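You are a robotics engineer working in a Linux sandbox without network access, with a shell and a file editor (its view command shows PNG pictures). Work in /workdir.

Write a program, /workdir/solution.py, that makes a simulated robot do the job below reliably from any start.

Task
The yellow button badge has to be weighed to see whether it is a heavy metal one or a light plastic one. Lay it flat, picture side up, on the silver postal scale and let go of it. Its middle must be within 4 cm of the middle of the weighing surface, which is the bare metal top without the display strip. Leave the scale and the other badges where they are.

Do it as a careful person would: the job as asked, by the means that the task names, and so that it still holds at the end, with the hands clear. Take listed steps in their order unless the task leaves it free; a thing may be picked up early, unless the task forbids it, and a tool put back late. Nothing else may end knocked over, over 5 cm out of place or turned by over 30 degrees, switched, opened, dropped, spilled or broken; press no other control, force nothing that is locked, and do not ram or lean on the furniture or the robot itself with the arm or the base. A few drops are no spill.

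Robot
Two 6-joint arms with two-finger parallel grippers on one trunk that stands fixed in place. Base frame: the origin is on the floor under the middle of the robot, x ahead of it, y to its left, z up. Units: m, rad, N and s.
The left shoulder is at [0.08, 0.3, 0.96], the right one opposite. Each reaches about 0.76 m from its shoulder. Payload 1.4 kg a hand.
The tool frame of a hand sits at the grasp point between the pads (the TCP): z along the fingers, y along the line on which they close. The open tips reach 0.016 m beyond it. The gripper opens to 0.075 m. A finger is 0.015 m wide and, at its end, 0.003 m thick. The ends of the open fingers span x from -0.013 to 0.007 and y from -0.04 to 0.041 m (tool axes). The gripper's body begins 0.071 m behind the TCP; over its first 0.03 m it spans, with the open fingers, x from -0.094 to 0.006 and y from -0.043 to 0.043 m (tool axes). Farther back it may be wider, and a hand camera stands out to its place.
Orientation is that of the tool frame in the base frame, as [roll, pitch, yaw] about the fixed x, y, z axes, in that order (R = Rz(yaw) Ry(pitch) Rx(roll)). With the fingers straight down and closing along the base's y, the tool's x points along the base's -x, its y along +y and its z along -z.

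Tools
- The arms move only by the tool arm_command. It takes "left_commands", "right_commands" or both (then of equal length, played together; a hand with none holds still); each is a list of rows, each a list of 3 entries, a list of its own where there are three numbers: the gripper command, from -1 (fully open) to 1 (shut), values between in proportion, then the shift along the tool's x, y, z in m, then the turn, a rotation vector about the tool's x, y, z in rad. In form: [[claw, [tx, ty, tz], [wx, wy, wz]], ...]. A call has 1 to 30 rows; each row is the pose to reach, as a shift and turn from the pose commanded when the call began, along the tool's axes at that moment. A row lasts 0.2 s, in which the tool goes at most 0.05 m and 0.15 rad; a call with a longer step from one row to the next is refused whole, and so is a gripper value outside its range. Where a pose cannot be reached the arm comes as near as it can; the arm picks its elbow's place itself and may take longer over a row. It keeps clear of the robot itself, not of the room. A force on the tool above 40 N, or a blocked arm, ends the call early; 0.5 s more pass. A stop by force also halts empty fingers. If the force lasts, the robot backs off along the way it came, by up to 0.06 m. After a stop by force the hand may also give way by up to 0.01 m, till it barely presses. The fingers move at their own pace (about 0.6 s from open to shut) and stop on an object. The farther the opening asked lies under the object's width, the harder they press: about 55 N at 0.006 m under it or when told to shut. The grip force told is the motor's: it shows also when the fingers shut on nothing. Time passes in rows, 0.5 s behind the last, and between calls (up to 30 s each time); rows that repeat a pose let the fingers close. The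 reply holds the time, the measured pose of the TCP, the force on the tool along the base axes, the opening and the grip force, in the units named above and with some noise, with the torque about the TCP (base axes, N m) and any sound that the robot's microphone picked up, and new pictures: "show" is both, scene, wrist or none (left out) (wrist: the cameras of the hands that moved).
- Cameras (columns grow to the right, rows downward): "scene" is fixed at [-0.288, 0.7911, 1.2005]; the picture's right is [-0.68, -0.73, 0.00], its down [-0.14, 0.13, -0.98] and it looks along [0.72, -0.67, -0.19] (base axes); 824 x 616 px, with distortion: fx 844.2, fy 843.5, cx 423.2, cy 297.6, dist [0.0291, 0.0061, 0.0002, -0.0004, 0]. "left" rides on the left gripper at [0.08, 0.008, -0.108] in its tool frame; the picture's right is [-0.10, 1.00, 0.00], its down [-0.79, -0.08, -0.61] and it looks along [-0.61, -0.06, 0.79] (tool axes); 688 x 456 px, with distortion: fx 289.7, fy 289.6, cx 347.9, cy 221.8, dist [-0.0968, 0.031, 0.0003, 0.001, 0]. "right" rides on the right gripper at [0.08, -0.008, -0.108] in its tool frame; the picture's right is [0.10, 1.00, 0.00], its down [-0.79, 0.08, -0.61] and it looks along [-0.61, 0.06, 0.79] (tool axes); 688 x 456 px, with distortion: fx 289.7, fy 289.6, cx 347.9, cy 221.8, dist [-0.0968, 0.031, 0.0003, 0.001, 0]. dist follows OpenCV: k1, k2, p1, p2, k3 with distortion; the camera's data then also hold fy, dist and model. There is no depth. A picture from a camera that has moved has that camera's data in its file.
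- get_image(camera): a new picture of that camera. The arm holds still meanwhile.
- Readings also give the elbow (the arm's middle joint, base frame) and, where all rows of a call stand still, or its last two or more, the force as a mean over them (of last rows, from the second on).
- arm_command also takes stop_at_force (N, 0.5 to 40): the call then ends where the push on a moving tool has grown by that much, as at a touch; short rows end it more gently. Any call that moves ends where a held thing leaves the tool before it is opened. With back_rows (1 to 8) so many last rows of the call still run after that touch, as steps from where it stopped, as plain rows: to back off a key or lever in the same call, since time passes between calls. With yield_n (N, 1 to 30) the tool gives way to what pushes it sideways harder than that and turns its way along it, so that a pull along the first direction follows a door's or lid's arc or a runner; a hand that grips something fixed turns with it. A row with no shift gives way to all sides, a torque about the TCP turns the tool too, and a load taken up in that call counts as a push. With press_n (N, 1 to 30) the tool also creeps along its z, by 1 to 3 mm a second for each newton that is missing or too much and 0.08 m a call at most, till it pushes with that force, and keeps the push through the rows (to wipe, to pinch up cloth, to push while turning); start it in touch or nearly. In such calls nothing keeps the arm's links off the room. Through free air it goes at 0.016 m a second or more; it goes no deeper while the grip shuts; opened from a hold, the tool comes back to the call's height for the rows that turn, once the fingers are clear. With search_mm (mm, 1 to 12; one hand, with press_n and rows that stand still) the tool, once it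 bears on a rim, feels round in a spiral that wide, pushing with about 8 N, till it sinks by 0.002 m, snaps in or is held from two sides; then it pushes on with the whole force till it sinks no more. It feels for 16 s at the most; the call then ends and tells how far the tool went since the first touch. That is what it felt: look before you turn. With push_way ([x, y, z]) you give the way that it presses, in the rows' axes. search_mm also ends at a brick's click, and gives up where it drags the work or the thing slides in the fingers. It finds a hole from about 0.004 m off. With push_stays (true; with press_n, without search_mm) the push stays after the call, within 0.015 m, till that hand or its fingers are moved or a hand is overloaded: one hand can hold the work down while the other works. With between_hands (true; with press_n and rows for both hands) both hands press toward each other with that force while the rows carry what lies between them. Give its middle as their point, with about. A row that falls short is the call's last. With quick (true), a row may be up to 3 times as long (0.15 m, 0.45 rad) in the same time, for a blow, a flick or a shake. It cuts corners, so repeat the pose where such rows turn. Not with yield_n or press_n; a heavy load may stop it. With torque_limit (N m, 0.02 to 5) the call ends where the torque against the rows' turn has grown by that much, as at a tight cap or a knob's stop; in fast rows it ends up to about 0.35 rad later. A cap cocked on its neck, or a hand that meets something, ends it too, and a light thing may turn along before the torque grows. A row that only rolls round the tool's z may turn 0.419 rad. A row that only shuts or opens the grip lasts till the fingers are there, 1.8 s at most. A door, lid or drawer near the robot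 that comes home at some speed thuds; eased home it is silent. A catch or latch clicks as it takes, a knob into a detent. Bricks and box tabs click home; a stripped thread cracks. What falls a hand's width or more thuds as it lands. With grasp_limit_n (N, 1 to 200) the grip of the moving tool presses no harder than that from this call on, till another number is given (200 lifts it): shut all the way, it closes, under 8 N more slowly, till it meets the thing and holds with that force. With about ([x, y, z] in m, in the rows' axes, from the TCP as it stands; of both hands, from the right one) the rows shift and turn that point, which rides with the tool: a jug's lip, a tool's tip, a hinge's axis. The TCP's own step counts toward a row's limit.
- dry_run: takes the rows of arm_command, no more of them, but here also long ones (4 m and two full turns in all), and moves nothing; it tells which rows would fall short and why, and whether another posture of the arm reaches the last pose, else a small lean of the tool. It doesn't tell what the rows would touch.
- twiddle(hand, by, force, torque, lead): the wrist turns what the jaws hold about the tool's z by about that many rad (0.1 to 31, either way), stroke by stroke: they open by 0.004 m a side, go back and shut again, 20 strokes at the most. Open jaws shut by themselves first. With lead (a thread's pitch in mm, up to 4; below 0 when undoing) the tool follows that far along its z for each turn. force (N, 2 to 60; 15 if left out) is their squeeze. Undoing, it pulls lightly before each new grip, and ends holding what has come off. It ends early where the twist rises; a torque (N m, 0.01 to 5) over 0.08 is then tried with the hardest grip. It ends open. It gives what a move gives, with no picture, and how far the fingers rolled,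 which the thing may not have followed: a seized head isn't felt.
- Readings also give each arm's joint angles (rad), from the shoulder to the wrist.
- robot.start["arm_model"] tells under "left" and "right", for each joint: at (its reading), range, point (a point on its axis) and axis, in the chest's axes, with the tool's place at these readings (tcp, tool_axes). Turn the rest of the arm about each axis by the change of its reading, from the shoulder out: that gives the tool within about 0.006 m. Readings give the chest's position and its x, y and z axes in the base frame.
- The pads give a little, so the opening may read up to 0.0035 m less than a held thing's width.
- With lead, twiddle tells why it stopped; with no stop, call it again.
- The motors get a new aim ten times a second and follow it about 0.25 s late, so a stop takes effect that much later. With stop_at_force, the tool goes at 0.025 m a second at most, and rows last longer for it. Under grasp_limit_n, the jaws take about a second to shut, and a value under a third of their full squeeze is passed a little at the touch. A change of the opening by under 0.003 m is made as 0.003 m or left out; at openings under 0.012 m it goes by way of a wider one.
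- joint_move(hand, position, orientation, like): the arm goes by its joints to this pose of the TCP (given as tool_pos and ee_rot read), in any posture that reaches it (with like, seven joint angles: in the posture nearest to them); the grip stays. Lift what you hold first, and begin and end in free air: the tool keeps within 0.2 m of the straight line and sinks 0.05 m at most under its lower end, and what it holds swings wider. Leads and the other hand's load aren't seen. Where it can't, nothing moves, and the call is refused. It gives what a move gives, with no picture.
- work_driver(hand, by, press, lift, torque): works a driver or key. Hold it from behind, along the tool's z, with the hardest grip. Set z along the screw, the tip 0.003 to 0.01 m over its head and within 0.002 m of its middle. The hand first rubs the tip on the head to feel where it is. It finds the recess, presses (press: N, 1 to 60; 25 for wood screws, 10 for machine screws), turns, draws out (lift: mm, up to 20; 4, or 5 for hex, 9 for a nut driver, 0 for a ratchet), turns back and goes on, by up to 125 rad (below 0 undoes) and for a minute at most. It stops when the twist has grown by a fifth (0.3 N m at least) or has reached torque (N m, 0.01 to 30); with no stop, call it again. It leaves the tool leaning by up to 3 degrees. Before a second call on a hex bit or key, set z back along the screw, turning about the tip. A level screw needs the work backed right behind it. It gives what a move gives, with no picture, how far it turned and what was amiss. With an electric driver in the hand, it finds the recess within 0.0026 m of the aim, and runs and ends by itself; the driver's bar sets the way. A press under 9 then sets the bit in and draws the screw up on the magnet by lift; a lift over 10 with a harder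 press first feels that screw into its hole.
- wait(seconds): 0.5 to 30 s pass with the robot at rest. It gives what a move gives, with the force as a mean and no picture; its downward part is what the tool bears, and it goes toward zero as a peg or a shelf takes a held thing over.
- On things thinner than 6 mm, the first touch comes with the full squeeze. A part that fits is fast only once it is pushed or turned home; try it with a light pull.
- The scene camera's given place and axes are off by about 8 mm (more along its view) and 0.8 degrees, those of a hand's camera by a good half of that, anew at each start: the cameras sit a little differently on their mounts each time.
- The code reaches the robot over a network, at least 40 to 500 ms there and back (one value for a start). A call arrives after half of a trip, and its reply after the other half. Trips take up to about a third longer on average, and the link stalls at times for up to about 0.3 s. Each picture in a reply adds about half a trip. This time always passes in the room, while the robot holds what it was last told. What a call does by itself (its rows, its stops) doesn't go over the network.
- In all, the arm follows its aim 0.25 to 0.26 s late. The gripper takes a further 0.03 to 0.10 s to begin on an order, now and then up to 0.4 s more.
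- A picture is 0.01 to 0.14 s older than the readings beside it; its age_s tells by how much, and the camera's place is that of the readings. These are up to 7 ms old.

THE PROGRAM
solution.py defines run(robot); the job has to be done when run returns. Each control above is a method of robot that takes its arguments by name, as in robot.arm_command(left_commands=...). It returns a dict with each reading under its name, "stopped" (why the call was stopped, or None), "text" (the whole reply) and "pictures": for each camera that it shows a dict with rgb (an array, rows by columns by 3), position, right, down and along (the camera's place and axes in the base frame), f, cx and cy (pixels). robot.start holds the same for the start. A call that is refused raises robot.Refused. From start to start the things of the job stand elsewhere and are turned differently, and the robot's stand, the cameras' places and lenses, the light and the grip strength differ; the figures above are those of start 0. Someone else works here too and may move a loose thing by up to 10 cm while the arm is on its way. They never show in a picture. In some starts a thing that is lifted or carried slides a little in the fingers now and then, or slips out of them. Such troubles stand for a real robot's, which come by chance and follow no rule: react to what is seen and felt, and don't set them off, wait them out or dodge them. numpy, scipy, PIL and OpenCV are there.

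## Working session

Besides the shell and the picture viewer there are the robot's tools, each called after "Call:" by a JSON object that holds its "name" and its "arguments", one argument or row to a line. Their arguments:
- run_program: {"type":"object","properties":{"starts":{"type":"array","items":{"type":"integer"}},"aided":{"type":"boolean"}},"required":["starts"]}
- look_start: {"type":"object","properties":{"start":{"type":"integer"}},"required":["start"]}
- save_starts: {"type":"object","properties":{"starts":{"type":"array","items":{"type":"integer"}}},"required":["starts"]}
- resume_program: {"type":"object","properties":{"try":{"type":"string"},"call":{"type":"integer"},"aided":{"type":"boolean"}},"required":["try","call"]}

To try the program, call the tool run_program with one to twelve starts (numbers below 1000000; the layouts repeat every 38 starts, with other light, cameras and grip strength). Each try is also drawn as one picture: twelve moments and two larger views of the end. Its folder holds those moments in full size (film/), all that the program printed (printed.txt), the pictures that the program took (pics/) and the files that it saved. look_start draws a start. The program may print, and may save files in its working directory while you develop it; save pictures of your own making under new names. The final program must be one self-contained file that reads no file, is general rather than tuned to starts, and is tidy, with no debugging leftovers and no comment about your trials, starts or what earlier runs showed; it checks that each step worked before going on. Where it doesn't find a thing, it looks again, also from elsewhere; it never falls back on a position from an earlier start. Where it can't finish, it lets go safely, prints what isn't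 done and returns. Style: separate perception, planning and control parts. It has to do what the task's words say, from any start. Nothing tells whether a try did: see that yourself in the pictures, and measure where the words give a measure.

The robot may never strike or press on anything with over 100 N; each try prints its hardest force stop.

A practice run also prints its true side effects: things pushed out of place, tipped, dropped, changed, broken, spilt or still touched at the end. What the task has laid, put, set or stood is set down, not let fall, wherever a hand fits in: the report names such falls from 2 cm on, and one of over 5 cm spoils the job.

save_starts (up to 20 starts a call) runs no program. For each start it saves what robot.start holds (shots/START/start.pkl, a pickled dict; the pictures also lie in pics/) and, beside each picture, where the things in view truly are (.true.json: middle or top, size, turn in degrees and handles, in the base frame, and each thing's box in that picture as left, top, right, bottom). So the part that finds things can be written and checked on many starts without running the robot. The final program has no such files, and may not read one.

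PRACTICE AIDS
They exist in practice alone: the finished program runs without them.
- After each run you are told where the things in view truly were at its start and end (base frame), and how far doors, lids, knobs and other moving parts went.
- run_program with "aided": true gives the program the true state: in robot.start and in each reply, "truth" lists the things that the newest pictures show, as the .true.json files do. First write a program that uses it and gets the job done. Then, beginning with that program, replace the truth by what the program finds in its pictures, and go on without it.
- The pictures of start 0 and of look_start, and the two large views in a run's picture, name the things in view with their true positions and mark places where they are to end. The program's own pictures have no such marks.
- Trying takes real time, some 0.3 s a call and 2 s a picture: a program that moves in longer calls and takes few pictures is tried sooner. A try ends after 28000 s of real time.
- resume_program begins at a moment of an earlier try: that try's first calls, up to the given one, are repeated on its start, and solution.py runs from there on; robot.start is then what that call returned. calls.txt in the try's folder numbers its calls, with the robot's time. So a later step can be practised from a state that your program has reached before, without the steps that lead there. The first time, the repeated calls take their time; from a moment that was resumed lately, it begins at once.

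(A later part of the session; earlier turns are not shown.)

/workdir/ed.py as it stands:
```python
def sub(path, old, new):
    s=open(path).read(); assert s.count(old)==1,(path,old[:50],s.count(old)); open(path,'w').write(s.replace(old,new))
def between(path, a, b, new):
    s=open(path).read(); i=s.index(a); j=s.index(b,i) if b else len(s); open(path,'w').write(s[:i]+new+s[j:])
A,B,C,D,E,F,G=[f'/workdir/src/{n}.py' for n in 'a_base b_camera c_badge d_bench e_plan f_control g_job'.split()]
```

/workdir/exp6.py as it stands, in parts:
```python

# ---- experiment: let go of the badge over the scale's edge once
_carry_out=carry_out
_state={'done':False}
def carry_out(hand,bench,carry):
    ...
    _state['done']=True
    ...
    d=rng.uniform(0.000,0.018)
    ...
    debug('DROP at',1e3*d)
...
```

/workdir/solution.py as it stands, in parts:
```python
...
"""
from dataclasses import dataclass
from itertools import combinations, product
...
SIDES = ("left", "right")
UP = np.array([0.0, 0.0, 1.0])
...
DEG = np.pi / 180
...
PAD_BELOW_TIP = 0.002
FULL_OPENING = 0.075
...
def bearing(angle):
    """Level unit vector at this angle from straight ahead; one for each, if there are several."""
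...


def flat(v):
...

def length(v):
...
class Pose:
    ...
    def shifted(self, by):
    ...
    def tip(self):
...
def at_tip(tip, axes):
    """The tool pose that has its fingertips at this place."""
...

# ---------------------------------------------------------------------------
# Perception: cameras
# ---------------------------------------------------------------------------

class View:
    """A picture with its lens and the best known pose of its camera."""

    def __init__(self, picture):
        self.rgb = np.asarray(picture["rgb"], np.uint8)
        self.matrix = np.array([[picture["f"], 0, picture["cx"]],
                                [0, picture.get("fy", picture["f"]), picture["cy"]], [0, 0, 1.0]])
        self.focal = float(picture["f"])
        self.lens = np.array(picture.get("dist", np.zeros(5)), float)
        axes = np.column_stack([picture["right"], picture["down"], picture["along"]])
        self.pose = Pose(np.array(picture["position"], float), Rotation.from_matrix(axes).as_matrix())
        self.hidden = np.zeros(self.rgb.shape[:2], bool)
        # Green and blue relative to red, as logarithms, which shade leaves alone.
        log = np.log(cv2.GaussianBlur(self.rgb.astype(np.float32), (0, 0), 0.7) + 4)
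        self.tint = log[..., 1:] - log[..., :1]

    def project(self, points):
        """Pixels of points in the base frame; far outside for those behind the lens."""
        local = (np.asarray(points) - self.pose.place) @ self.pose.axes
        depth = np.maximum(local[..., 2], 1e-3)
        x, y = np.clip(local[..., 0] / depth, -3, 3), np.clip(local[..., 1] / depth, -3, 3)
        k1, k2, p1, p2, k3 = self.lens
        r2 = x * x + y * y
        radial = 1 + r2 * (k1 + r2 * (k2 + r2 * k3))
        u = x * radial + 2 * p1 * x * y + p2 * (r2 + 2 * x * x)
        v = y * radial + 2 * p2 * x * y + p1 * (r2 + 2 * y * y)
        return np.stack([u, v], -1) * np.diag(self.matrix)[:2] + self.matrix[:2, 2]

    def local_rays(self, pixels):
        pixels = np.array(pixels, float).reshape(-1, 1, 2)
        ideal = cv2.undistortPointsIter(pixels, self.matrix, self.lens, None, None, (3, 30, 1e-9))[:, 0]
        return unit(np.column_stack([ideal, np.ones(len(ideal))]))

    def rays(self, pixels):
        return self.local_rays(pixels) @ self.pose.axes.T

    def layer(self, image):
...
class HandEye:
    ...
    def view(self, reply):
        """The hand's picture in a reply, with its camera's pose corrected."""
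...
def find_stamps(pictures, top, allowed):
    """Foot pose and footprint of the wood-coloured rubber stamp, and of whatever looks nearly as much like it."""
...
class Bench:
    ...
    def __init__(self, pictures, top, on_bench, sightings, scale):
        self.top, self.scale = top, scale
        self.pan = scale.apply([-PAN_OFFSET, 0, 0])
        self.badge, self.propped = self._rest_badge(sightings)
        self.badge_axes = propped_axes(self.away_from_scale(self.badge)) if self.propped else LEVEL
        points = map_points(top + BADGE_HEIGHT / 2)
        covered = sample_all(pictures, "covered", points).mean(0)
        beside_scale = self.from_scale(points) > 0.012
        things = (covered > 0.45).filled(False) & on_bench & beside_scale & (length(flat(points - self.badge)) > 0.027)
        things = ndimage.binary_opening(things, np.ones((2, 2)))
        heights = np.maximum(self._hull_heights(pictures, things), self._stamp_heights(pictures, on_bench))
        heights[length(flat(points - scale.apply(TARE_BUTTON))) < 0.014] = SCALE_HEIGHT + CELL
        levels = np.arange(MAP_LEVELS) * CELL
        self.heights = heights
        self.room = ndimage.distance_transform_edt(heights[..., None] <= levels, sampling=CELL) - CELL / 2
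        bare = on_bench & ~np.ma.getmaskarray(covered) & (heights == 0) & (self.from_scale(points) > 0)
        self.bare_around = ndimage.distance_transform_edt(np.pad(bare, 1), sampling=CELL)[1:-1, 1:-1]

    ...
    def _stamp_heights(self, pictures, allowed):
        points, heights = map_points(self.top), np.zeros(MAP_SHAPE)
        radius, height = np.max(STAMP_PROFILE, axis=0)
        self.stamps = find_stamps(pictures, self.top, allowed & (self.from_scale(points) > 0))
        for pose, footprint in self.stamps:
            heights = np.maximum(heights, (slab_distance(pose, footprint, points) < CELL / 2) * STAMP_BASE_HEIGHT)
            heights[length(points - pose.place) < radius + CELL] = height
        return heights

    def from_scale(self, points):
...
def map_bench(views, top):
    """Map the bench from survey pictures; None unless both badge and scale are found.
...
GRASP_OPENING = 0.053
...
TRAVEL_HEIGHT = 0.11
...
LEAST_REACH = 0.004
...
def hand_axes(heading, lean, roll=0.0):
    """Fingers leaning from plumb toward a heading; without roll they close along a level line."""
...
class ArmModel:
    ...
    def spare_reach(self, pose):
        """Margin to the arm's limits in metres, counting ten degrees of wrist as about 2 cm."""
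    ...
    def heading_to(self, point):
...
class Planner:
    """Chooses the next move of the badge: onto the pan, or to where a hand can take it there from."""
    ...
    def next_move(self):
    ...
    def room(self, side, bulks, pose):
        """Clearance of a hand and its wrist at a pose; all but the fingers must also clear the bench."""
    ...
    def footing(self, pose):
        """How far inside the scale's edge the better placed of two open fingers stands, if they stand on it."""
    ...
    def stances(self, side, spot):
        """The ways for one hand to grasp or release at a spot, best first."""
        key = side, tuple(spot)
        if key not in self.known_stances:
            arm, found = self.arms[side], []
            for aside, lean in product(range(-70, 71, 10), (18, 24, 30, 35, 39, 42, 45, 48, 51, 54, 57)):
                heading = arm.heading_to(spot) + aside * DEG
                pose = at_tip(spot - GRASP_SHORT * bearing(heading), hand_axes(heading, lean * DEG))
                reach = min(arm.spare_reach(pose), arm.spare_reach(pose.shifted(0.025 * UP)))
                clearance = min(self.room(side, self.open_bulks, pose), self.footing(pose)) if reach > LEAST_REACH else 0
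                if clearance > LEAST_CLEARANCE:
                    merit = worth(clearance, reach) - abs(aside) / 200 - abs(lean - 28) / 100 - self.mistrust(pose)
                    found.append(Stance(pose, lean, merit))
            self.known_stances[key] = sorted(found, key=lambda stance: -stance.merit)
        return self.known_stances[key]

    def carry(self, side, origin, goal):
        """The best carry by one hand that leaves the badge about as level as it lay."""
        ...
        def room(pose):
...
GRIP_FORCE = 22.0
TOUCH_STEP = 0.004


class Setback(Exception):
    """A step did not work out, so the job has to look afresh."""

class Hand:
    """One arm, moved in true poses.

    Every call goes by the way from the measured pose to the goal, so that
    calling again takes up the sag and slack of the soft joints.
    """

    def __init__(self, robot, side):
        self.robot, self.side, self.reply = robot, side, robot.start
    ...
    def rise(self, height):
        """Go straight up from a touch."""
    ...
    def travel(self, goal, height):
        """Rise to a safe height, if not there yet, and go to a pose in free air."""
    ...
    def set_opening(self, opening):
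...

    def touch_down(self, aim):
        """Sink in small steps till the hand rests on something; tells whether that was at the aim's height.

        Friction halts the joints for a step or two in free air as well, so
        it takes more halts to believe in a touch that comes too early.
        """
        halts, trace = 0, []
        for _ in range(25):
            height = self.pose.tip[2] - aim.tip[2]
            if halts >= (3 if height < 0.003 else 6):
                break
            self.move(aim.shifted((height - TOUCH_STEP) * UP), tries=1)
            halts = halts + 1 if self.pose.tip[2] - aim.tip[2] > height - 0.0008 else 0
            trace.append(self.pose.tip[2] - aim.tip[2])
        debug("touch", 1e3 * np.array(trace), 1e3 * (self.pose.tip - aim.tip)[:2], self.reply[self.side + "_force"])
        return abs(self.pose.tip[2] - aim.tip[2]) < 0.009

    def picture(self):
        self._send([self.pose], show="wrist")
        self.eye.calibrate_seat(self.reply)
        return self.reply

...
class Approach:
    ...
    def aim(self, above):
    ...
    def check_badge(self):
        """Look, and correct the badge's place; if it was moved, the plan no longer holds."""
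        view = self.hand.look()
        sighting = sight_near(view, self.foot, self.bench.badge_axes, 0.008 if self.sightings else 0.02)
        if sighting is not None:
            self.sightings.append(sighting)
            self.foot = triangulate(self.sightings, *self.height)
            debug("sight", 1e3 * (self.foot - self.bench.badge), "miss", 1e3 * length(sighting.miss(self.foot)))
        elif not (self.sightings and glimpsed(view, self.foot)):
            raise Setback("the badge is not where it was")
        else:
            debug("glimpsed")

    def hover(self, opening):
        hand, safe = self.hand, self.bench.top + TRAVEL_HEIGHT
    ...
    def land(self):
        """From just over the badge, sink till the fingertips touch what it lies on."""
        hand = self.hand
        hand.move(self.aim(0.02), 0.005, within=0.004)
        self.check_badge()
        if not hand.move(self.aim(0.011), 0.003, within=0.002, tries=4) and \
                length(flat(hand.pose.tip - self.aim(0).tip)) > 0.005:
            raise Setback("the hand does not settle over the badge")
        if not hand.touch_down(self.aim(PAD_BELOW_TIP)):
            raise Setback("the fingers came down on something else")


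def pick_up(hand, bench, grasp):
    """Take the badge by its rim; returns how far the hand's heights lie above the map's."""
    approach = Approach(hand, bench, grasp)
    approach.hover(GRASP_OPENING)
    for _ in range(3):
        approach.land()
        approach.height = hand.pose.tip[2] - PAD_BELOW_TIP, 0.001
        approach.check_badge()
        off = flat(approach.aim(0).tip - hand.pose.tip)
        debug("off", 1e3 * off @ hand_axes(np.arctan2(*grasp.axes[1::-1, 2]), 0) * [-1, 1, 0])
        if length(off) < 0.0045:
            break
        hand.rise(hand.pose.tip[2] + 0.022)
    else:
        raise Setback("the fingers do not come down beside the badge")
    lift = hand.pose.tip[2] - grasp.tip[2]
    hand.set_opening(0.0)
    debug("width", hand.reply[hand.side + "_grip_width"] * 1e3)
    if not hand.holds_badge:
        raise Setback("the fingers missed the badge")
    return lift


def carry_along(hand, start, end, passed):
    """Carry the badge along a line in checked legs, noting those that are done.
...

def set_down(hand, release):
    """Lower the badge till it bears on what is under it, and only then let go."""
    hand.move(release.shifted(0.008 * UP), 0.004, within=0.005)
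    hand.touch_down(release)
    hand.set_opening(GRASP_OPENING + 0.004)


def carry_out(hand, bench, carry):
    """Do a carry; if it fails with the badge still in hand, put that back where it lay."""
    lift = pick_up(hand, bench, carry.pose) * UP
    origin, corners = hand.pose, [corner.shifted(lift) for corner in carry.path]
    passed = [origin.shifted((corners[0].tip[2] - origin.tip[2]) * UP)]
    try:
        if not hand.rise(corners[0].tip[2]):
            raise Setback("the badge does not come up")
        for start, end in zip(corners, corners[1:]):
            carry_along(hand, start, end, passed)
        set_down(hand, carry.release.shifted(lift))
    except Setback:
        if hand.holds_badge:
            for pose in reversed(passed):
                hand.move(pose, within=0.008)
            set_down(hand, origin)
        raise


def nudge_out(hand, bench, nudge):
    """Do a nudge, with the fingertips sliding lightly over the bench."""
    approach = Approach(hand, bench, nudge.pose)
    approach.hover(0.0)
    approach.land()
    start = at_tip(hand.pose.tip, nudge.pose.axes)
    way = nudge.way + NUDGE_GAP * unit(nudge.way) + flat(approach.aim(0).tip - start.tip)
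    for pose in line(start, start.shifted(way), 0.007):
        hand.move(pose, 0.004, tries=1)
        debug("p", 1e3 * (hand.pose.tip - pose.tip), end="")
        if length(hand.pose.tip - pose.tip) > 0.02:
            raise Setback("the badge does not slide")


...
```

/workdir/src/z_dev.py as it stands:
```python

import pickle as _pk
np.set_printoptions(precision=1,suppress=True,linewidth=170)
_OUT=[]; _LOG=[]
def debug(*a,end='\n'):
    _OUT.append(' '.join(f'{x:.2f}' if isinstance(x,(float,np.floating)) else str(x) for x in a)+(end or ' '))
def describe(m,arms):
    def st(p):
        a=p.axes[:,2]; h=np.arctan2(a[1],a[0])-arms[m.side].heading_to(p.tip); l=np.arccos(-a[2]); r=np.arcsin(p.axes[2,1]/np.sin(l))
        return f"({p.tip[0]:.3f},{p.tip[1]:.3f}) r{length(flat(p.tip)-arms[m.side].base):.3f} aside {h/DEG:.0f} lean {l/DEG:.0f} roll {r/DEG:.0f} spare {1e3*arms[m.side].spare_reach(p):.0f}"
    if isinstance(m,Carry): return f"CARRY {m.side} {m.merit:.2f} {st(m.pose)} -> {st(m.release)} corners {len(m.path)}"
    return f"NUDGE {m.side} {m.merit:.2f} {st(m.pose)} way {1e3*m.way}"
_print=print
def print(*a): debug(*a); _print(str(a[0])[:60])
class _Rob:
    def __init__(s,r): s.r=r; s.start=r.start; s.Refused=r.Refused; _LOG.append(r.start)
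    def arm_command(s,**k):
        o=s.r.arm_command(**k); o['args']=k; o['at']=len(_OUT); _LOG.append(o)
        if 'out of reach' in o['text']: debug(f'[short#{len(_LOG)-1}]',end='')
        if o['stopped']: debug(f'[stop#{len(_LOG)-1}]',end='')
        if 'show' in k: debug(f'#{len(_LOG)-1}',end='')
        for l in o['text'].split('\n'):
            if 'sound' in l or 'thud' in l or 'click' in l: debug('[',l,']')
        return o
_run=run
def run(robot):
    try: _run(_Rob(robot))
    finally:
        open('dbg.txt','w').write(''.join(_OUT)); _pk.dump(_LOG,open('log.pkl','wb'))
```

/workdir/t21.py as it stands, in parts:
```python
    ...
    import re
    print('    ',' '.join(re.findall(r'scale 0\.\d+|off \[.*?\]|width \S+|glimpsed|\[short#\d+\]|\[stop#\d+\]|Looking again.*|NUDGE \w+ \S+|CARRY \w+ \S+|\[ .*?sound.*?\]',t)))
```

```bash
cd /workdir && cp -r src src_bak15 && python - <<'E'
from ed import *
import re
for p in (D,F,G):
    s=open(p).read()
    s=s.replace('''        else:
            debug("glimpsed")
''','')
    s=re.sub(r'^ *debug[(.].*\n','',s,flags=re.M); open(p,'w').write(s)
sub(D,'        self.heights = heights\n','')
sub(D,'''        self.stamps = find_stamps(pictures, self.top, allowed & (self.from_scale(points) > 0))
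        for pose, footprint in self.stamps:
''','''        for pose, footprint in find_stamps(pictures, self.top, allowed & (self.from_scale(points) > 0)):
''')
between(F,'    def touch_down(','    def picture(','''    def touch_down(self, aim):
        """Sink in small steps till the hand rests on something; returns how far above the aim that is.

        Friction halts the joints for a step or two in free air as well, so
        it takes more halts to believe in a touch that comes too early.
        """
        halts, height = 0, self.pose.tip[2] - aim.tip[2]
        for _ in range(25):
            self.move(aim.shifted((height - TOUCH_STEP) * UP), tries=1)
            before, height = height, self.pose.tip[2] - aim.tip[2]
            halts = halts + 1 if height > before - 0.0008 else 0
            if halts >= (3 if height < 0.003 else 6):
                break
        return height

''')
sub(F,'''        if not hand.move(self.aim(0.011), 0.003, within=0.002, tries=4) and \\
                length(flat(hand.pose.tip - self.aim(0).tip)) > 0.005:
            raise Setback("the hand does not settle over the badge")
        if not hand.touch_down(self.aim(PAD_BELOW_TIP)):
''','''        hand.move(self.aim(0.011), 0.003, within=0.002, tries=4)
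        if length(flat(hand.pose.tip - self.aim(0).tip)) > 0.005:
            raise Setback("the hand does not settle over the badge")
        if abs(hand.touch_down(self.aim(PAD_BELOW_TIP))) > 0.009:
''')
between(F,'def set_down(','def nudge_out(','''def set_down(hand, release):
    """Lower the badge till it bears on what is under it, and only then let go."""
    hand.move(release.shifted(0.008 * UP), 0.004, within=0.005)
    if abs(hand.touch_down(release)) > 0.012:
        raise Setback("the badge does not come to rest at the height it should")
    hand.set_opening(RELEASE_OPENING)


def put_back(hand, passed, origin):
    """Take the badge back the way it came; whatever happens, it is let go of close over the bench."""
    try:
        for pose in reversed(passed):
            hand.move(pose, within=0.008)
        set_down(hand, origin)
    except Setback:
        hand.set_opening(RELEASE_OPENING)


def carry_out(hand, bench, carry):
    """Do a carry; if it fails with the badge still in hand, put that back where it lay."""
    lift = pick_up(hand, bench, carry.pose) * UP
    origin, corners = hand.pose, [corner.shifted(lift) for corner in carry.path]
    passed = [origin.shifted((corners[0].tip[2] - origin.tip[2]) * UP)]
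    try:
        if not hand.rise(corners[0].tip[2]):
            raise Setback("the badge does not come up")
        for start, end in zip(corners, corners[1:]):
            carry_along(hand, start, end, passed)
        set_down(hand, carry.release.shifted(lift))
    except Setback:
        if hand.holds_badge:
            put_back(hand, passed, origin)
        raise


''')
sub(F,'TOUCH_STEP = 0.004\n','RELEASE_OPENING = GRASP_OPENING + 0.004\nTOUCH_STEP = 0.004\n')
sub(F,'''    if not hand.holds_badge:
        raise Setback("the fingers missed the badge")
''','''    if not hand.holds_badge:
        hand.set_opening(GRASP_OPENING)
        raise Setback("the fingers missed the badge")
''')
open(G,'w').write('''# ---------------------------------------------------------------------------
# The job
# ---------------------------------------------------------------------------

MOST_MOVES = 12
WELL_ON_PAN = 0.03
# Rounds of lookouts: distance of the fingertips from the arm's base, their height over the shoulder and
# the hand's lean; then, for the left arm and mirrored for the right, bearings from the base and headings.
LOOKOUTS = [(0.30, 0.14, 28, [(25, 10), (-30, -30), (0, -12)]),
            (0.40, 0.14, 32, [(15, -15), (-35, -10), (-10, -35)]),
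            (0.36, 0.08, 20, [(25, 0), (-35, -35), (-5, 10)])]


def lookouts(hand, distance, height, lean, ways):
    arm, mirror = hand.arm, DEG if hand.side == "left" else -DEG
    return [at_tip(arm.base + distance * bearing(mirror * angle) + (arm.shoulder[1] + height) * UP,
                   hand_axes(mirror * heading, lean * DEG)) for angle, heading in ways]


class Job:
    """Looks and moves the badge by turns, till a look shows it on the pan."""

    def __init__(self, robot):
        self.hands = {side: Hand(robot, side) for side in SIDES}
        self.top = None
        self.safe_height = max(hand.pose.tip[2] for hand in self.hands.values()) + TRAVEL_HEIGHT
        self.tried = []

    def withdraw(self):
        """Take both hands up and back, open, out of the cameras' way."""
        for hand in self.hands.values():
            hand.travel(lookouts(hand, *LOOKOUTS[0])[-1], self.safe_height)
            if hand.opening < FULL_OPENING:
                hand.set_opening(FULL_OPENING)

    def look_around(self, hand, poses):
        replies = []
        for pose in poses:
            hand.travel(pose, self.safe_height)
            replies.append(hand.picture())
        return [hand.eye.view(reply) for reply in replies]

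    def survey(self, least_rounds):
        """Map the bench, from further lookouts if the first don't show badge and scale; None if none do."""
        self.withdraw()
        views = []
        for rounds, lookout in enumerate(LOOKOUTS, 1):
            for hand in self.hands.values():
                views += self.look_around(hand, lookouts(hand, *lookout))
            bench = map_bench(views, self.top) if rounds >= min(least_rounds, len(LOOKOUTS)) else None
            if bench is not None:
                self.top, self.safe_height = bench.top, bench.top + TRAVEL_HEIGHT
                return bench
        return None

    def move_badge(self, bench):
        move = Planner(bench, {side: hand.arm for side, hand in self.hands.items()}, self.tried).next_move()
        if move is None:
            raise OutOfReach("no hand can get at the yellow badge")
        self.tried.append(move.pose)
        (carry_out if isinstance(move, Carry) else nudge_out)(self.hands[move.side], bench, move)

    def work(self):
        """Returns why the badge is not on the pan, or None once it is."""
        setbacks = 0
        for moves_left in range(MOST_MOVES, -1, -1):
            try:
                bench = self.survey(least_rounds=setbacks)
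                if bench is None:
                    return "the yellow badge or the scale was not found"
                if length(flat(bench.badge - bench.pan)) < WELL_ON_PAN:
                    return None
                if moves_left:
                    self.move_badge(bench)
                setbacks = 0
            except Setback as setback:
                if isinstance(setback, OutOfReach) and setbacks >= len(LOOKOUTS):
                    return str(setback)
                setbacks += 1
                print(f"Looking again: {setback}.")
        return f"{MOST_MOVES} attempts did not bring it there"


def run(robot):
    reason = Job(robot).work()
    print(f"Not done: the badge is not on the scale; {reason}." if reason else "Done: the badge lies on the scale.")
''')
sub(F,'''class Hand:''','''class OutOfReach(Setback):
    """The map leaves no way to the badge."""


class Hand:''')
open('src/z_dev.py','w').write('''

import pickle as _pk
np.set_printoptions(precision=1,suppress=True,linewidth=170)
_OUT=[]; _LOG=[]
def debug(*a,end='\\n'):
    _OUT.append(' '.join(f'{x:.2f}' if isinstance(x,(float,np.floating)) else str(x) for x in a)+(end or ' '))
def describe(m,arms):
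    if m is None: return 'NONE'
    def st(p):
        a=p.axes[:,2]; h=np.arctan2(a[1],a[0])-arms[m.side].heading_to(p.tip); l=np.arccos(-a[2]); r=np.arcsin(p.axes[2,1]/np.sin(l))
        return f"({p.tip[0]:.3f},{p.tip[1]:.3f}) r{length(flat(p.tip)-arms[m.side].base):.3f} aside {h/DEG:.0f} lean {l/DEG:.0f} roll {r/DEG:.0f} spare {1e3*arms[m.side].spare_reach(p):.0f}"
    if isinstance(m,Carry): return f"CARRY {m.side} {m.merit:.2f} {st(m.pose)} -> {st(m.release)} corners {len(m.path)}"
    return f"NUDGE {m.side} {m.merit:.2f} {st(m.pose)} way {1e3*m.way}"
def _after(owner,name,note):
    f=getattr(owner,name)
    def g(*a,**k):
        o=f(*a,**k); note(o,*a); return o
    setattr(owner,name,g)
_after(Planner,'next_move',lambda m,s:debug(describe(m,s.arms)))
_after(Job,'survey',lambda b,s:b and debug('\\nbadge',1e3*b.badge,'propped'*b.propped,'pan',1e3*b.pan))
_after(Hand,'touch_down',lambda h,s,aim:debug('touch',1e3*h,1e3*(s.pose.tip-aim.tip)[:2]))
_after(Hand,'set_opening',lambda _,s,o:o==0 and debug('width',1e3*s.reply[s.side+'_grip_width']))
_after(Approach,'check_badge',lambda _,s:debug('sight',len(s.sightings),1e3*(s.foot-s.bench.badge),'off',1e3*flat(s.aim(0).tip-s.hand.pose.tip)@hand_axes(np.arctan2(*s.axes[1::-1,2]),0)*[-1,1,0]))
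_print=print
def print(*a): debug(*a); _print(str(a[0])[:60])
class _Rob:
    def __init__(s,r): s.r=r; s.start=r.start; s.Refused=r.Refused; _LOG.append(r.start)
    def arm_command(s,**k):
        o=s.r.arm_command(**k); o['args']=k; o['at']=len(_OUT); _LOG.append(o)
        if 'out of reach' in o['text']: debug(f'[short#{len(_LOG)-1}]',end='')
        if o['stopped']: debug(f'[stop#{len(_LOG)-1}]',end='')
        if 'show' in k: debug(f'#{len(_LOG)-1}',end='')
        for l in o['text'].split('\\n'):
            if 'sound' in l or 'thud' in l or 'click' in l: debug('[',l,']')
        return o
_run=run
def run(robot):
    try: _run(_Rob(robot))
    finally:
        open('dbg.txt','w').write(''.join(_OUT)); _pk.dump(_LOG,open('log.pkl','wb'))
''')
sub('t21.py',r"scale 0\.\d+|off \[.*?\]|width \S+|glimpsed|",r"propped|NONE|off \[[^\]]*\](?=\nwidth)|width \S+|")
E
cat build.sh; cat > final.sh <<'E'
#!/bin/sh
# the finished program: the parts without the dev shim
cd /workdir && python - <<'P'
import glob
open('solution.py','w').write('\n\n\n'.join(open(f).read().strip('\n') for f in sorted(glob.glob('src/[a-y]_*.py')))+'\n')
P
wc -l solution.py
E
chmod +x final.sh; ./final.sh; awk 'length>120{print FILENAME": "FNR": "length}' solution.py; python -m pyflakes solution.py; python -m pycodestyle --max-line-length=120 solution.py | head
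```

```text
#!/bin/bash
cd /workdir; python3 - <<'P'
import glob
open('solution.py','w').write('\n\n\n'.join(open(f).read().strip('\n') for f in sorted(glob.glob('src/[a-z]_*.py')))+'\n')
P
python3 -c "import solution" && wc -l solution.py
1338 solution.py
solution.py: 970: 121
python3.13: No module named pyflakes
python3.13: No module named pycodestyle
```

```bash
cd /workdir && python - <<'E'
from ed import *
between(F,'def put_back(','def carry_out(','''def put_back(hand, passed, origin):
    """Take the badge back the way it came, as far as that works, and set it down where it lay."""
    with suppress(Setback):
        for pose in reversed(passed):
            hand.move(pose, within=0.008)
        set_down(hand, origin)


''')
sub(F,'''"""Do a carry; if it fails with the badge still in hand, put that back where it lay."""''','''"""Do a carry; if it fails, the hand is opened before it leaves the bench."""''')
sub(F,'''            put_back(hand, passed, origin)
        raise''','''            put_back(hand, passed, origin)
        hand.set_opening(RELEASE_OPENING)
        raise''')
sub(A,'from dataclasses import','from contextlib import suppress\nfrom dataclasses import')
sub(E,'''                clearance = min(self.room(side, self.open_bulks, pose), self.footing(pose)) if reach > LEAST_REACH else 0
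''','''                if reach < LEAST_REACH:
                    continue
                clearance = min(self.room(side, self.open_bulks, pose), self.footing(pose))
''')
E
./final.sh; awk 'length>120{print FILENAME": "FNR": "length}' solution.py; python - <<'E'
import ast,re,collections
s=open('/workdir/solution.py').read(); t=ast.parse(s)
words=collections.Counter(re.findall(r'\w+',s))
for n in ast.walk(t):
    if isinstance(n,(ast.FunctionDef,ast.ClassDef)) and words[n.name]<2: print('unused',n.name)
    if isinstance(n,ast.Name) and isinstance(n.ctx,ast.Store) and words[n.id]<2: print('unused',n.id)
    if isinstance(n,ast.Attribute) and isinstance(n.ctx,ast.Store) and len(re.findall(r'\.'+n.attr+r'\b',s))<2: print('unused attr',n.attr)
    if isinstance(n,ast.FunctionDef):
        st={x.id for x in ast.walk(n) if isinstance(x,ast.Name) and isinstance(x.ctx,ast.Store)}|{a.arg for a in n.args.args}
        ld={x.id for x in ast.walk(n) if isinstance(x,ast.Name) and isinstance(x.ctx,ast.Load)}
        if st-ld-{'_','self'}: print('local',n.name,st-ld-{'_','self'})
import builtins
defined={n.name for n in ast.walk(t) if isinstance(n,(ast.FunctionDef,ast.ClassDef))}|{x.id for x in ast.walk(t) if isinstance(x,ast.Name) and isinstance(x.ctx,ast.Store)}|{a.arg for a in ast.walk(t) if isinstance(a,ast.arg)}|{a.asname or a.name for a in ast.walk(t) if isinstance(a,ast.alias)}|{h.name for h in ast.walk(t) if isinstance(h,ast.ExceptHandler)}|set(dir(builtins))
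print('undefined',{x.id for x in ast.walk(t) if isinstance(x,ast.Name)}-defined)
E
./build.sh; cat exp6.py >> solution.py
```

```text
1340 solution.py
unused attr grey
undefined set()
1381 solution.py
```

Call:
{"name": "run_program", "arguments": {
  "starts": [11,16,39,43,48,51,47,55],
  "aided": true
}}

```text
start 11: the program ran to its end; ended at 269 s after 159 calls; force stops 0; side effects: none; picture: runs/016_start11/film.png
truly, at the start (base frame, m): button badge middle [0.524, 0.077, 0.883], turned 171.0 degrees; postal scale pan top [0.51, -0.15, 0.898], turned 90.0 degrees; badge blank middle [0.55, 0.32, 0.883], turned 100.0 degrees; badge blank middle [0.55, 0.375, 0.883], turned 50.0 degrees; badge blank middle [0.55, 0.43, 0.883], turned 0.0 degrees; postal scale middle [0.528, -0.15, 0.889], turned 90.0 degrees; rubber stamp middle [0.578, 0.17, 0.919], turned -90.0 degrees; postal scale tare button middle [0.614, -0.095, 0.899], slid to -0.0 (shut 0.0, open 0.002); band shirt middle [0.771, -0.475, 0.885], its own corners [[0.653, -0.335, 0.882], [0.882, -0.334, 0.882], [0.723, -0.421, 0.883], [0.818, -0.421, 0.885]], 33% lying open
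truly, at the end (base frame, m): button badge middle [0.509, -0.152, 0.901], turned -150.0 degrees; postal scale pan top [0.51, -0.15, 0.898], turned 90.0 degrees; badge blank middle [0.55, 0.32, 0.883], turned 100.0 degrees; badge blank middle [0.55, 0.375, 0.883], turned 50.0 degrees; postal scale middle [0.528, -0.15, 0.889], turned 90.0 degrees; badge blank middle [0.55, 0.43, 0.883], turned 0.0 degrees; rubber stamp middle [0.578, 0.17, 0.919], turned -90.0 degrees; postal scale tare button middle [0.614, -0.095, 0.899], slid to -0.0 (shut 0.0, open 0.002)
truly, parts that move: postal scale tare button slides from 0 (shut) to 2 (open) mm: -0 at the start, -0 to -0 on the way, -0 at the end
Looking again: dropped on purpose.
Done: the badge lies on the scale.

start 16: the program ran to its end; ended at 276 s after 169 calls; force stops 0; side effects: none; picture: runs/016_start16/film.png
truly, at the start (base frame, m): button badge middle [0.616, 0.087, 0.883], turned 113.0 degrees; postal scale pan top [0.552, -0.129, 0.898], turned 90.0 degrees; badge blank middle [0.55, 0.37, 0.883], turned 100.0 degrees; badge blank middle [0.55, 0.425, 0.883], turned 50.0 degrees; badge blank middle [0.55, 0.48, 0.883], turned 0.0 degrees; postal scale middle [0.57, -0.129, 0.889], turned 90.0 degrees; rubber stamp middle [0.62, 0.191, 0.919], turned -90.0 degrees; postal scale tare button middle [0.656, -0.074, 0.899], slid to -0.0 (shut 0.0, open 0.002); band shirt middle [0.771, -0.425, 0.885], its own corners [[0.653, -0.285, 0.882], [0.882, -0.284, 0.882], [0.723, -0.371, 0.883], [0.818, -0.371, 0.885]], 33% lying open; open disc mailer middle [0.59, -0.67, 0.888], turned -90.0 degrees
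truly, at the end (base frame, m): button badge middle [0.55, -0.138, 0.901], turned 136.0 degrees; postal scale pan top [0.552, -0.129, 0.898], turned 90.0 degrees; badge blank middle [0.55, 0.37, 0.883], turned 100.0 degrees; badge blank middle [0.55, 0.425, 0.883], turned 50.0 degrees; badge blank middle [0.55, 0.48, 0.883], turned 0.0 degrees; rubber stamp middle [0.62, 0.191, 0.919], turned -90.0 degrees; postal scale middle [0.57, -0.129, 0.889], turned 90.0 degrees; postal scale tare button middle [0.656, -0.074, 0.899], slid to -0.0 (shut 0.0, open 0.002)
truly, parts that move: postal scale tare button slides from 0 (shut) to 2 (open) mm: -0 at the start, -0 to -0 on the way, -0 at the end
Looking again: dropped on purpose.
Done: the badge lies on the scale.

start 39: the program ran to its end; ended at 191 s after 107 calls; force stops 0; side effects: none; picture: runs/016_start39/film.png
truly, at the start (base frame, m): button badge middle [0.497, 0.185, 0.883], turned -44.0 degrees; postal scale pan top [0.552, -0.119, 0.898], turned 90.0 degrees; badge blank middle [0.55, 0.32, 0.883], turned 100.0 degrees; rubber stamp middle [0.62, 0.201, 0.919], turned -90.0 degrees; postal scale middle [0.57, -0.119, 0.889], turned 90.0 degrees; postal scale tare button middle [0.656, -0.064, 0.899], slid to -0.0 (shut 0.0, open 0.002); band shirt middle [0.771, -0.475, 0.885], its own corners [[0.653, -0.335, 0.882], [0.882, -0.334, 0.882], [0.723, -0.421, 0.883], [0.818, -0.421, 0.885]], 33% lying open
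truly, at the end (base frame, m): button badge middle [0.55, -0.114, 0.901], turned -68.0 degrees; postal scale pan top [0.552, -0.119, 0.898], turned 90.0 degrees; badge blank middle [0.55, 0.32, 0.883], turned 100.0 degrees; badge blank middle [0.55, 0.375, 0.883], turned 50.0 degrees; badge blank middle [0.55, 0.43, 0.883], turned 0.0 degrees; rubber stamp middle [0.62, 0.201, 0.919], turned -90.0 degrees; postal scale middle [0.57, -0.119, 0.889], turned 90.0 degrees; postal scale tare button middle [0.656, -0.064, 0.899], slid to -0.0 (shut 0.0, open 0.002)
truly, parts that move: postal scale tare button slides from 0 (shut) to 2 (open) mm: -0 at the start, -0 to -0 on the way, -0 at the end
Looking again: the badge is not where it was.
Done: the badge lies on the scale.

start 43: the program ran to its end; ended at 194 s after 126 calls; force stops 0; side effects: none; picture: runs/016_start43/film.png
truly, at the start (base frame, m): button badge middle [0.511, 0.281, 0.883], turned -117.0 degrees; postal scale pan top [0.552, 0.034, 0.898], turned 90.0 degrees; badge blank middle [0.55, 0.48, 0.883], turned 0.0 degrees; badge blank middle [0.55, 0.425, 0.883], turned 50.0 degrees; badge blank middle [0.55, 0.37, 0.883], turned 100.0 degrees; postal scale middle [0.57, 0.034, 0.889], turned 90.0 degrees; band shirt middle [0.771, -0.425, 0.885], its own corners [[0.653, -0.285, 0.882], [0.882, -0.284, 0.882], [0.723, -0.371, 0.883], [0.818, -0.371, 0.885]], 33% lying open; open disc mailer middle [0.59, -0.67, 0.888], turned -90.0 degrees; rubber stamp middle [0.62, 0.354, 0.919], turned -90.0 degrees
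truly, at the end (base frame, m): button badge middle [0.564, 0.036, 0.901], turned -13.0 degrees; postal scale pan top [0.552, 0.034, 0.898], turned 90.0 degrees; badge blank middle [0.55, 0.37, 0.883], turned 100.0 degrees; badge blank middle [0.55, 0.425, 0.883], turned 50.0 degrees; rubber stamp middle [0.62, 0.354, 0.919], turned -90.0 degrees; badge blank middle [0.55, 0.48, 0.883], turned 0.0 degrees; postal scale middle [0.57, 0.034, 0.889], turned 90.0 degrees; postal scale tare button middle [0.656, 0.089, 0.899], slid to -0.0 (shut 0.0, open 0.002)
truly, parts that move: postal scale tare button slides from 0 (shut) to 2 (open) mm: -0 at the start, -0 to -0 on the way, -0 at the end
Looking again: dropped on purpose.
Done: the badge lies on the scale.

start 48: the program ran to its end; ended at 247 s after 157 calls; force stops 0; side effects: none; picture: runs/016_start48/film.png
truly, at the start (base frame, m): button badge middle [0.535, 0.22, 0.883], turned -178.0 degrees; postal scale pan top [0.552, -0.005, 0.898], turned 90.0 degrees; badge blank middle [0.55, 0.37, 0.883], turned 100.0 degrees; badge blank middle [0.55, 0.425, 0.883], turned 50.0 degrees; rubber stamp middle [0.62, 0.315, 0.919], turned -90.0 degrees; badge blank middle [0.55, 0.48, 0.883], turned 0.0 degrees; postal scale middle [0.57, -0.005, 0.889], turned 90.0 degrees; postal scale tare button middle [0.656, 0.05, 0.899], slid to -0.0 (shut 0.0, open 0.002); band shirt middle [0.771, -0.425, 0.885], its own corners [[0.653, -0.285, 0.882], [0.882, -0.284, 0.882], [0.723, -0.371, 0.883], [0.818, -0.371, 0.885]], 33% lying open; open disc mailer middle [0.59, -0.67, 0.888], turned -90.0 degrees
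truly, at the end (base frame, m): button badge middle [0.555, -0.004, 0.901], turned -137.0 degrees; postal scale pan top [0.552, -0.005, 0.898], turned 90.0 degrees; badge blank middle [0.55, 0.37, 0.883], turned 100.0 degrees; badge blank middle [0.55, 0.425, 0.883], turned 50.0 degrees; rubber stamp middle [0.62, 0.315, 0.919], turned -90.0 degrees; badge blank middle [0.55, 0.48, 0.883], turned 0.0 degrees; postal scale middle [0.57, -0.005, 0.889], turned 90.0 degrees; postal scale tare button middle [0.656, 0.05, 0.899], slid to -0.0 (shut 0.0, open 0.002)
truly, parts that move: postal scale tare button slides from 0 (shut) to 2 (open) mm: -0 at the start, -0 to -0 on the way, -0 at the end
Looking again: dropped on purpose.
Done: the badge lies on the scale.

start 51: the program ran to its end; ended at 142 s after 91 calls; force stops 0; side effects: none; picture: runs/016_start51/film.png
truly, at the start (base frame, m): button badge middle [0.596, 0.216, 0.883], turned -7.0 degrees; postal scale pan top [0.552, 0.023, 0.898], turned 90.0 degrees; badge blank middle [0.55, 0.37, 0.883], turned 100.0 degrees; badge blank middle [0.55, 0.425, 0.883], turned 50.0 degrees; rubber stamp middle [0.62, 0.343, 0.919], turned -90.0 degrees; badge blank middle [0.55, 0.48, 0.883], turned 0.0 degrees; postal scale middle [0.57, 0.023, 0.889], turned 90.0 degrees; postal scale tare button middle [0.656, 0.078, 0.899], slid to -0.0 (shut 0.0, open 0.002); band shirt middle [0.771, -0.425, 0.885], its own corners [[0.653, -0.285, 0.882], [0.882, -0.284, 0.882], [0.723, -0.371, 0.883], [0.818, -0.371, 0.885]], 33% lying open; open disc mailer middle [0.59, -0.67, 0.888], turned -90.0 degrees
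truly, at the end (base frame, m): button badge middle [0.554, 0.017, 0.901], turned 34.0 degrees; postal scale pan top [0.552, 0.023, 0.898], turned 90.0 degrees; badge blank middle [0.55, 0.37, 0.883], turned 100.0 degrees; badge blank middle [0.55, 0.425, 0.883], turned 50.0 degrees; rubber stamp middle [0.62, 0.343, 0.919], turned -90.0 degrees; badge blank middle [0.55, 0.48, 0.883], turned 0.0 degrees; postal scale middle [0.57, 0.023, 0.889], turned 90.0 degrees; postal scale tare button middle [0.656, 0.078, 0.899], slid to -0.0 (shut 0.0, open 0.002)
truly, parts that move: postal scale tare button slides from 0 (shut) to 2 (open) mm: -0 at the start, -0 to -0 on the way, -0 at the end
Looking again: the badge is not where it was.
Done: the badge lies on the scale.

start 47: the program ran to its end; ended at 162 s after 96 calls; force stops 0; side effects: none; picture: runs/016_start47/film.png
truly, at the start (base frame, m): button badge middle [0.597, 0.058, 0.883], turned 25.0 degrees; postal scale pan top [0.509, -0.15, 0.898], turned 90.0 degrees; badge blank middle [0.55, 0.32, 0.883], turned 100.0 degrees; badge blank middle [0.55, 0.375, 0.883], turned 50.0 degrees; postal scale middle [0.527, -0.15, 0.889], turned 90.0 degrees; badge blank middle [0.55, 0.43, 0.883], turned 0.0 degrees; rubber stamp middle [0.577, 0.17, 0.919], turned -90.0 degrees; postal scale tare button middle [0.613, -0.095, 0.899], slid to -0.0 (shut 0.0, open 0.002); band shirt middle [0.771, -0.475, 0.885], its own corners [[0.653, -0.335, 0.882], [0.882, -0.334, 0.882], [0.723, -0.421, 0.883], [0.818, -0.421, 0.885]], 33% lying open
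truly, at the end (base frame, m): button badge middle [0.513, -0.146, 0.901], turned 4.0 degrees; postal scale pan top [0.509, -0.15, 0.898], turned 90.0 degrees; badge blank middle [0.55, 0.32, 0.883], turned 100.0 degrees; badge blank middle [0.55, 0.375, 0.883], turned 50.0 degrees; postal scale middle [0.527, -0.15, 0.889], turned 90.0 degrees; badge blank middle [0.55, 0.43, 0.883], turned 0.0 degrees; rubber stamp middle [0.577, 0.17, 0.919], turned -90.0 degrees; postal scale tare button middle [0.613, -0.095, 0.899], slid to -0.0 (shut 0.0, open 0.002)
truly, parts that move: postal scale tare button slides from 0 (shut) to 2 (open) mm: -0 at the start, -0 to -0 on the way, -0 at the end
Looking again: the badge is not where it was.
Done: the badge lies on the scale.

start 55: the program ran to its end; ended at 608 s after 325 calls; force stops 0; side effects: post scale was pushed out of place; picture: runs/016_start55/film.png
truly, at the start (base frame, m): button badge middle [0.5, 0.269, 0.883], turned 55.0 degrees; postal scale pan top [0.552, 0.085, 0.898], turned 90.0 degrees; badge blank middle [0.55, 0.48, 0.883], turned 0.0 degrees; badge blank middle [0.55, 0.425, 0.883], turned 50.0 degrees; badge blank middle [0.55, 0.37, 0.883], turned 100.0 degrees; band shirt middle [0.771, -0.425, 0.885], its own corners [[0.653, -0.285, 0.882], [0.882, -0.284, 0.882], [0.723, -0.371, 0.883], [0.818, -0.371, 0.885]], 33% lying open; open disc mailer middle [0.59, -0.67, 0.888], turned -90.0 degrees; postal scale middle [0.57, 0.085, 0.889], turned 90.0 degrees; rubber stamp middle [0.62, 0.405, 0.919], turned -90.0 degrees
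truly, at the end (base frame, m): button badge middle [0.585, -0.011, 0.901], turned 167.0 degrees; postal scale pan top [0.578, -0.005, 0.898], turned 103.0 degrees; badge blank middle [0.55, 0.37, 0.883], turned 100.0 degrees; badge blank middle [0.55, 0.425, 0.883], turned 50.0 degrees; badge blank middle [0.55, 0.48, 0.883], turned 0.0 degrees; rubber stamp middle [0.62, 0.405, 0.919], turned -90.0 degrees; postal scale tare button middle [0.667, 0.071, 0.899], slid to -0.0 (shut 0.0, open 0.002); postal scale middle [0.595, -0.001, 0.889], turned 103.0 degrees
truly, parts that move: postal scale tare button slides from 0 (shut) to 2 (open) mm: -0 at the start, -0 to -0 on the way, -0 at the end; badge press lever turns from -62 (shut) to 0 (open) degrees: -62 at the start, -62 to -62 on the way, -62 at the end; open disc mailer flap turns from 0 (shut) to 115 (open) degrees: 105 at the start, 105 to 105 on the way, 105 at the end
Looking again: dropped on purpose.
Looking again: the badge is not where it was.
Looking again: the badge is not where it was.
Looking again: the badge does not slide.
Done: the badge lies on the scale.
```

```bash
cd /workdir; ./build.sh; python t21.py 016 | cut -c1-330; cat runs/016_start55/dbg.txt | cut -c1-200
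```

```text
1381 solution.py
016_start11 #0:(0.524,0.077,0.883) #57:(0.511,-0.049,0.892 t31) #97:(0.511,-0.042,0.883) #149:(0.509,-0.152,0.901)
     CARRY right 1.73 off [2.1 0.  0. ] width 36.20 Looking again: dropped on purpose. propped NUDGE right 1.16 off [34.1  2.1  0. ] width 0.00 CARRY left 1.11 off [ 2.9 -1.8  0. ] width 35.80
016_start16 #0:(0.616,0.087,0.883) #61:(0.577,-0.028,0.892 t31) #99:(0.576,-0.022,0.883) #159:(0.550,-0.138,0.901)
     CARRY left 1.33 off [-2.7  0.1  0. ] width 35.70 Looking again: dropped on purpose. propped NUDGE right 0.98 off [64.  -6.2  0. ] width 0.00 CARRY left 0.90 off [0.6 0.5 0. ] width 36.70
016_start39 #0:(0.497,0.185,0.883) #25:(0.522,0.119,0.883) #97:(0.550,-0.114,0.901)
     CARRY left 1.47 Looking again: the badge is not where it was. CARRY right 1.60 off [1.4 0.6 0. ] width 37.00
016_start43 #0:(0.511,0.281,0.883) #55:(0.539,0.140,0.883) #116:(0.564,0.036,0.901)
     CARRY left 1.79 off [-0.  -0.2  0. ] width 36.70 Looking again: dropped on purpose. CARRY left 1.00 [short#70] [short#71] off [-0.1 -0.3  0. ] width 36.70
016_start47 #0:(0.597,0.058,0.883) #25:(0.527,0.097,0.883) #86:(0.513,-0.146,0.901)
     CARRY left 1.42 Looking again: the badge is not where it was. CARRY right 1.67 off [-0.1  0.   0. ] width 35.70
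016_start48 #0:(0.535,0.220,0.883) #51:(0.537,0.097,0.892 t30) #92:(0.537,0.101,0.883) #147:(0.555,-0.004,0.901)
     CARRY left 1.73 off [0.7 0.1 0. ] width 36.30 Looking again: dropped on purpose. propped NUDGE left 1.16 off [40.5 -4.1  0. ] width 0.00 CARRY left 0.97 off [-0.4 -0.1  0. ] width 35.90
016_start51 #0:(0.596,0.216,0.883) #23:(0.553,0.149,0.883) #81:(0.554,0.017,0.901)
     CARRY left 1.73 Looking again: the badge is not where it was. CARRY left 1.43 off [ 0.5 -1.8  0. ] width 36.80
016_start55 #0:(0.500,0.269,0.883) #48:(0.526,0.186,0.892 t31) #153:(0.526,0.191,0.883) #218:(0.555,0.093,0.892 t31) #260:(0.552,0.102,0.883) #315:(0.585,-0.011,0.901)
     CARRY left 1.79 off [0.7 0.4 0. ] width 37.10 Looking again: dropped on purpose. CARRY left 0.60 Looking again: the badge is not where it was. NUDGE left 0.50 Looking again: the badge is not where it was. propped NUDGE left 1.16 off [34.9 -7.   0. ] width 0.00 CARRY left 1.06 off [-1. -0.  0.] width 35.90 propped NUDGE left
#6 #8 #10 #12 #14 #16 
badge [503.4 266.7 876.1]  pan [554.   80.  894.1]
CARRY left 1.79 (0.501,0.267) r0.442 aside -0 lean 30 roll 0 spare 131 -> (0.552,0.081) r0.539 aside 0 lean 30 roll 0 spare 51 corners 2
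#18 sight 1 [0.  0.6 2.5] off [46.9 -1.7  0. ]
#22 sight 2 [-1.4  1.8  4.3] off [-3.6  2.5  0. ]
#24 sight 3 [-1.2  2.4  4. ] off [-0.   1.9  0. ]
touch -0.70 [-0.1 -0.3]
#31 sight 4 [-0.6  2.4  3.3] off [0.7 0.4 0. ]
width 37.10
DROP at 15.47
Looking again: dropped on purpose.
#48 #50 #52 #54 #56 #58 
badge [537.4 181.3 876.1]  pan [554.   80.  894.1]
CARRY left 0.60 (0.537,0.183) r0.491 aside -70 lean 45 roll 0 spare 52 -> (0.538,0.240) r0.481 aside -0 lean 45 roll 0 spare 177 corners 2
#60 Looking again: the badge is not where it was.
#64 #66 #68 #70 #72 #74 #76 #78 #80 #82 #84 #86 
badge [534.5 180.8 876.1]  pan [554.   80.  894.1]
NUDGE left 0.50 (0.560,0.173) r0.516 aside -15 lean 24 roll -90 spare 78 way [-43.5  11.6   0. ]
#88 Looking again: the badge is not where it was.
#92 #94 #96 #98 #100 #102 #104 #106 #108 #110 #112 #114 #116 #118 #120 #122 #124 #126 
badge [529.2 182.1 885.1] propped pan [554.   80.  894.1]
NUDGE left 1.16 (0.530,0.148) r0.494 aside 3 lean 24 roll 0 spare 61 way [ 0. 25.  0.]
#128 sight 1 [-2.3 -0.3  4.4] off [34.9 -7.   0. ]
width 0.00
#133 sight 2 [-3.9  0.6  7.2] off [-1.4  1.4  0. ]
#135 sight 3 [-4.   0.8  7.4] off [-1.3  1.3  0. ]
touch -4.29 [0.1 0.1]
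#153 #155 #157 #159 #161 #163 
badge [530.7 188.  876.1]  pan [554.   80.  894.1]
CARRY left 1.06 (0.531,0.190) r0.483 aside -70 lean 30 roll 0 spare 43 -> (0.552,0.081) r0.539 aside 0 lean 30 roll 0 spare 50 corners 2
#165 sight 1 [-2.6 -0.1  5.1] off [50.  -4.5  0. ]
#169 sight 2 [-2.9  3.3  8.5] off [-3.8 -1.6  0. ]
#172 sight 3 [-2.8  4.6  8.8] off [-1.   1.6  0. ]
touch -5.49 [ 0.1 -0.9]
#186 sight 3 [-2.8  4.6  8.8] off [-1. -0.  0.]
width 35.90
touch 1.70 [-0.3  0.3]
#218 #220 #222 #224 #226 #228 
badge [560.5  88.2 885.1] propped pan [582.4  -7.7 894.1]
NUDGE left 1.07 (0.566,0.054) r0.563 aside 2 lean 33 roll 0 spare 42 way [-4.3 24.6  0. ]
#230 sight 1 [-3.9  0.8  5.5] off [47.1 -1.1  0. ]
width 0.00
#235 sight 2 [-6.   3.3  9.7] off [-3.3  1.5  0. ]
#237 sight 3 [-6.4  4.  10.3] off [0.2 0.8 0. ]
touch -6.21 [ 1.2 -0.3]
Looking again: the badge does not slide.
#260 #262 #264 #266 #268 #270 
badge [555.   98.8 876.1]  pan [582.4 -11.7 894.1]
CARRY left 1.27 (0.554,0.101) r0.533 aside -50 lean 39 roll 0 spare 51 -> (0.581,-0.011) r0.606 aside 0 lean 39 roll 0 spare 28 corners 2
#272 sight 1 [-1.6 -0.7  4.8] off [58.  -4.9  0. ]
#277 sight 2 [-2.4  2.9  8.1] off [-3.   1.1  0. ]
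#279 sight 3 [-2.2  3.6  8.2] off [-1.3  1.   0. ]
touch -3.48 [ 0.1 -0.3]
#291 sight 4 [-0.8  0.7  5.8] off [2.9 0.5 0. ]
width 35.90
touch 2.47 [ 1.9 -1.6]
#315 #317 #319 #321 #323 #325 
badge [584.4 -13.8 894.1]  pan [578.4  -7.7 894.1]
Done: the badge lies on the scale.
```

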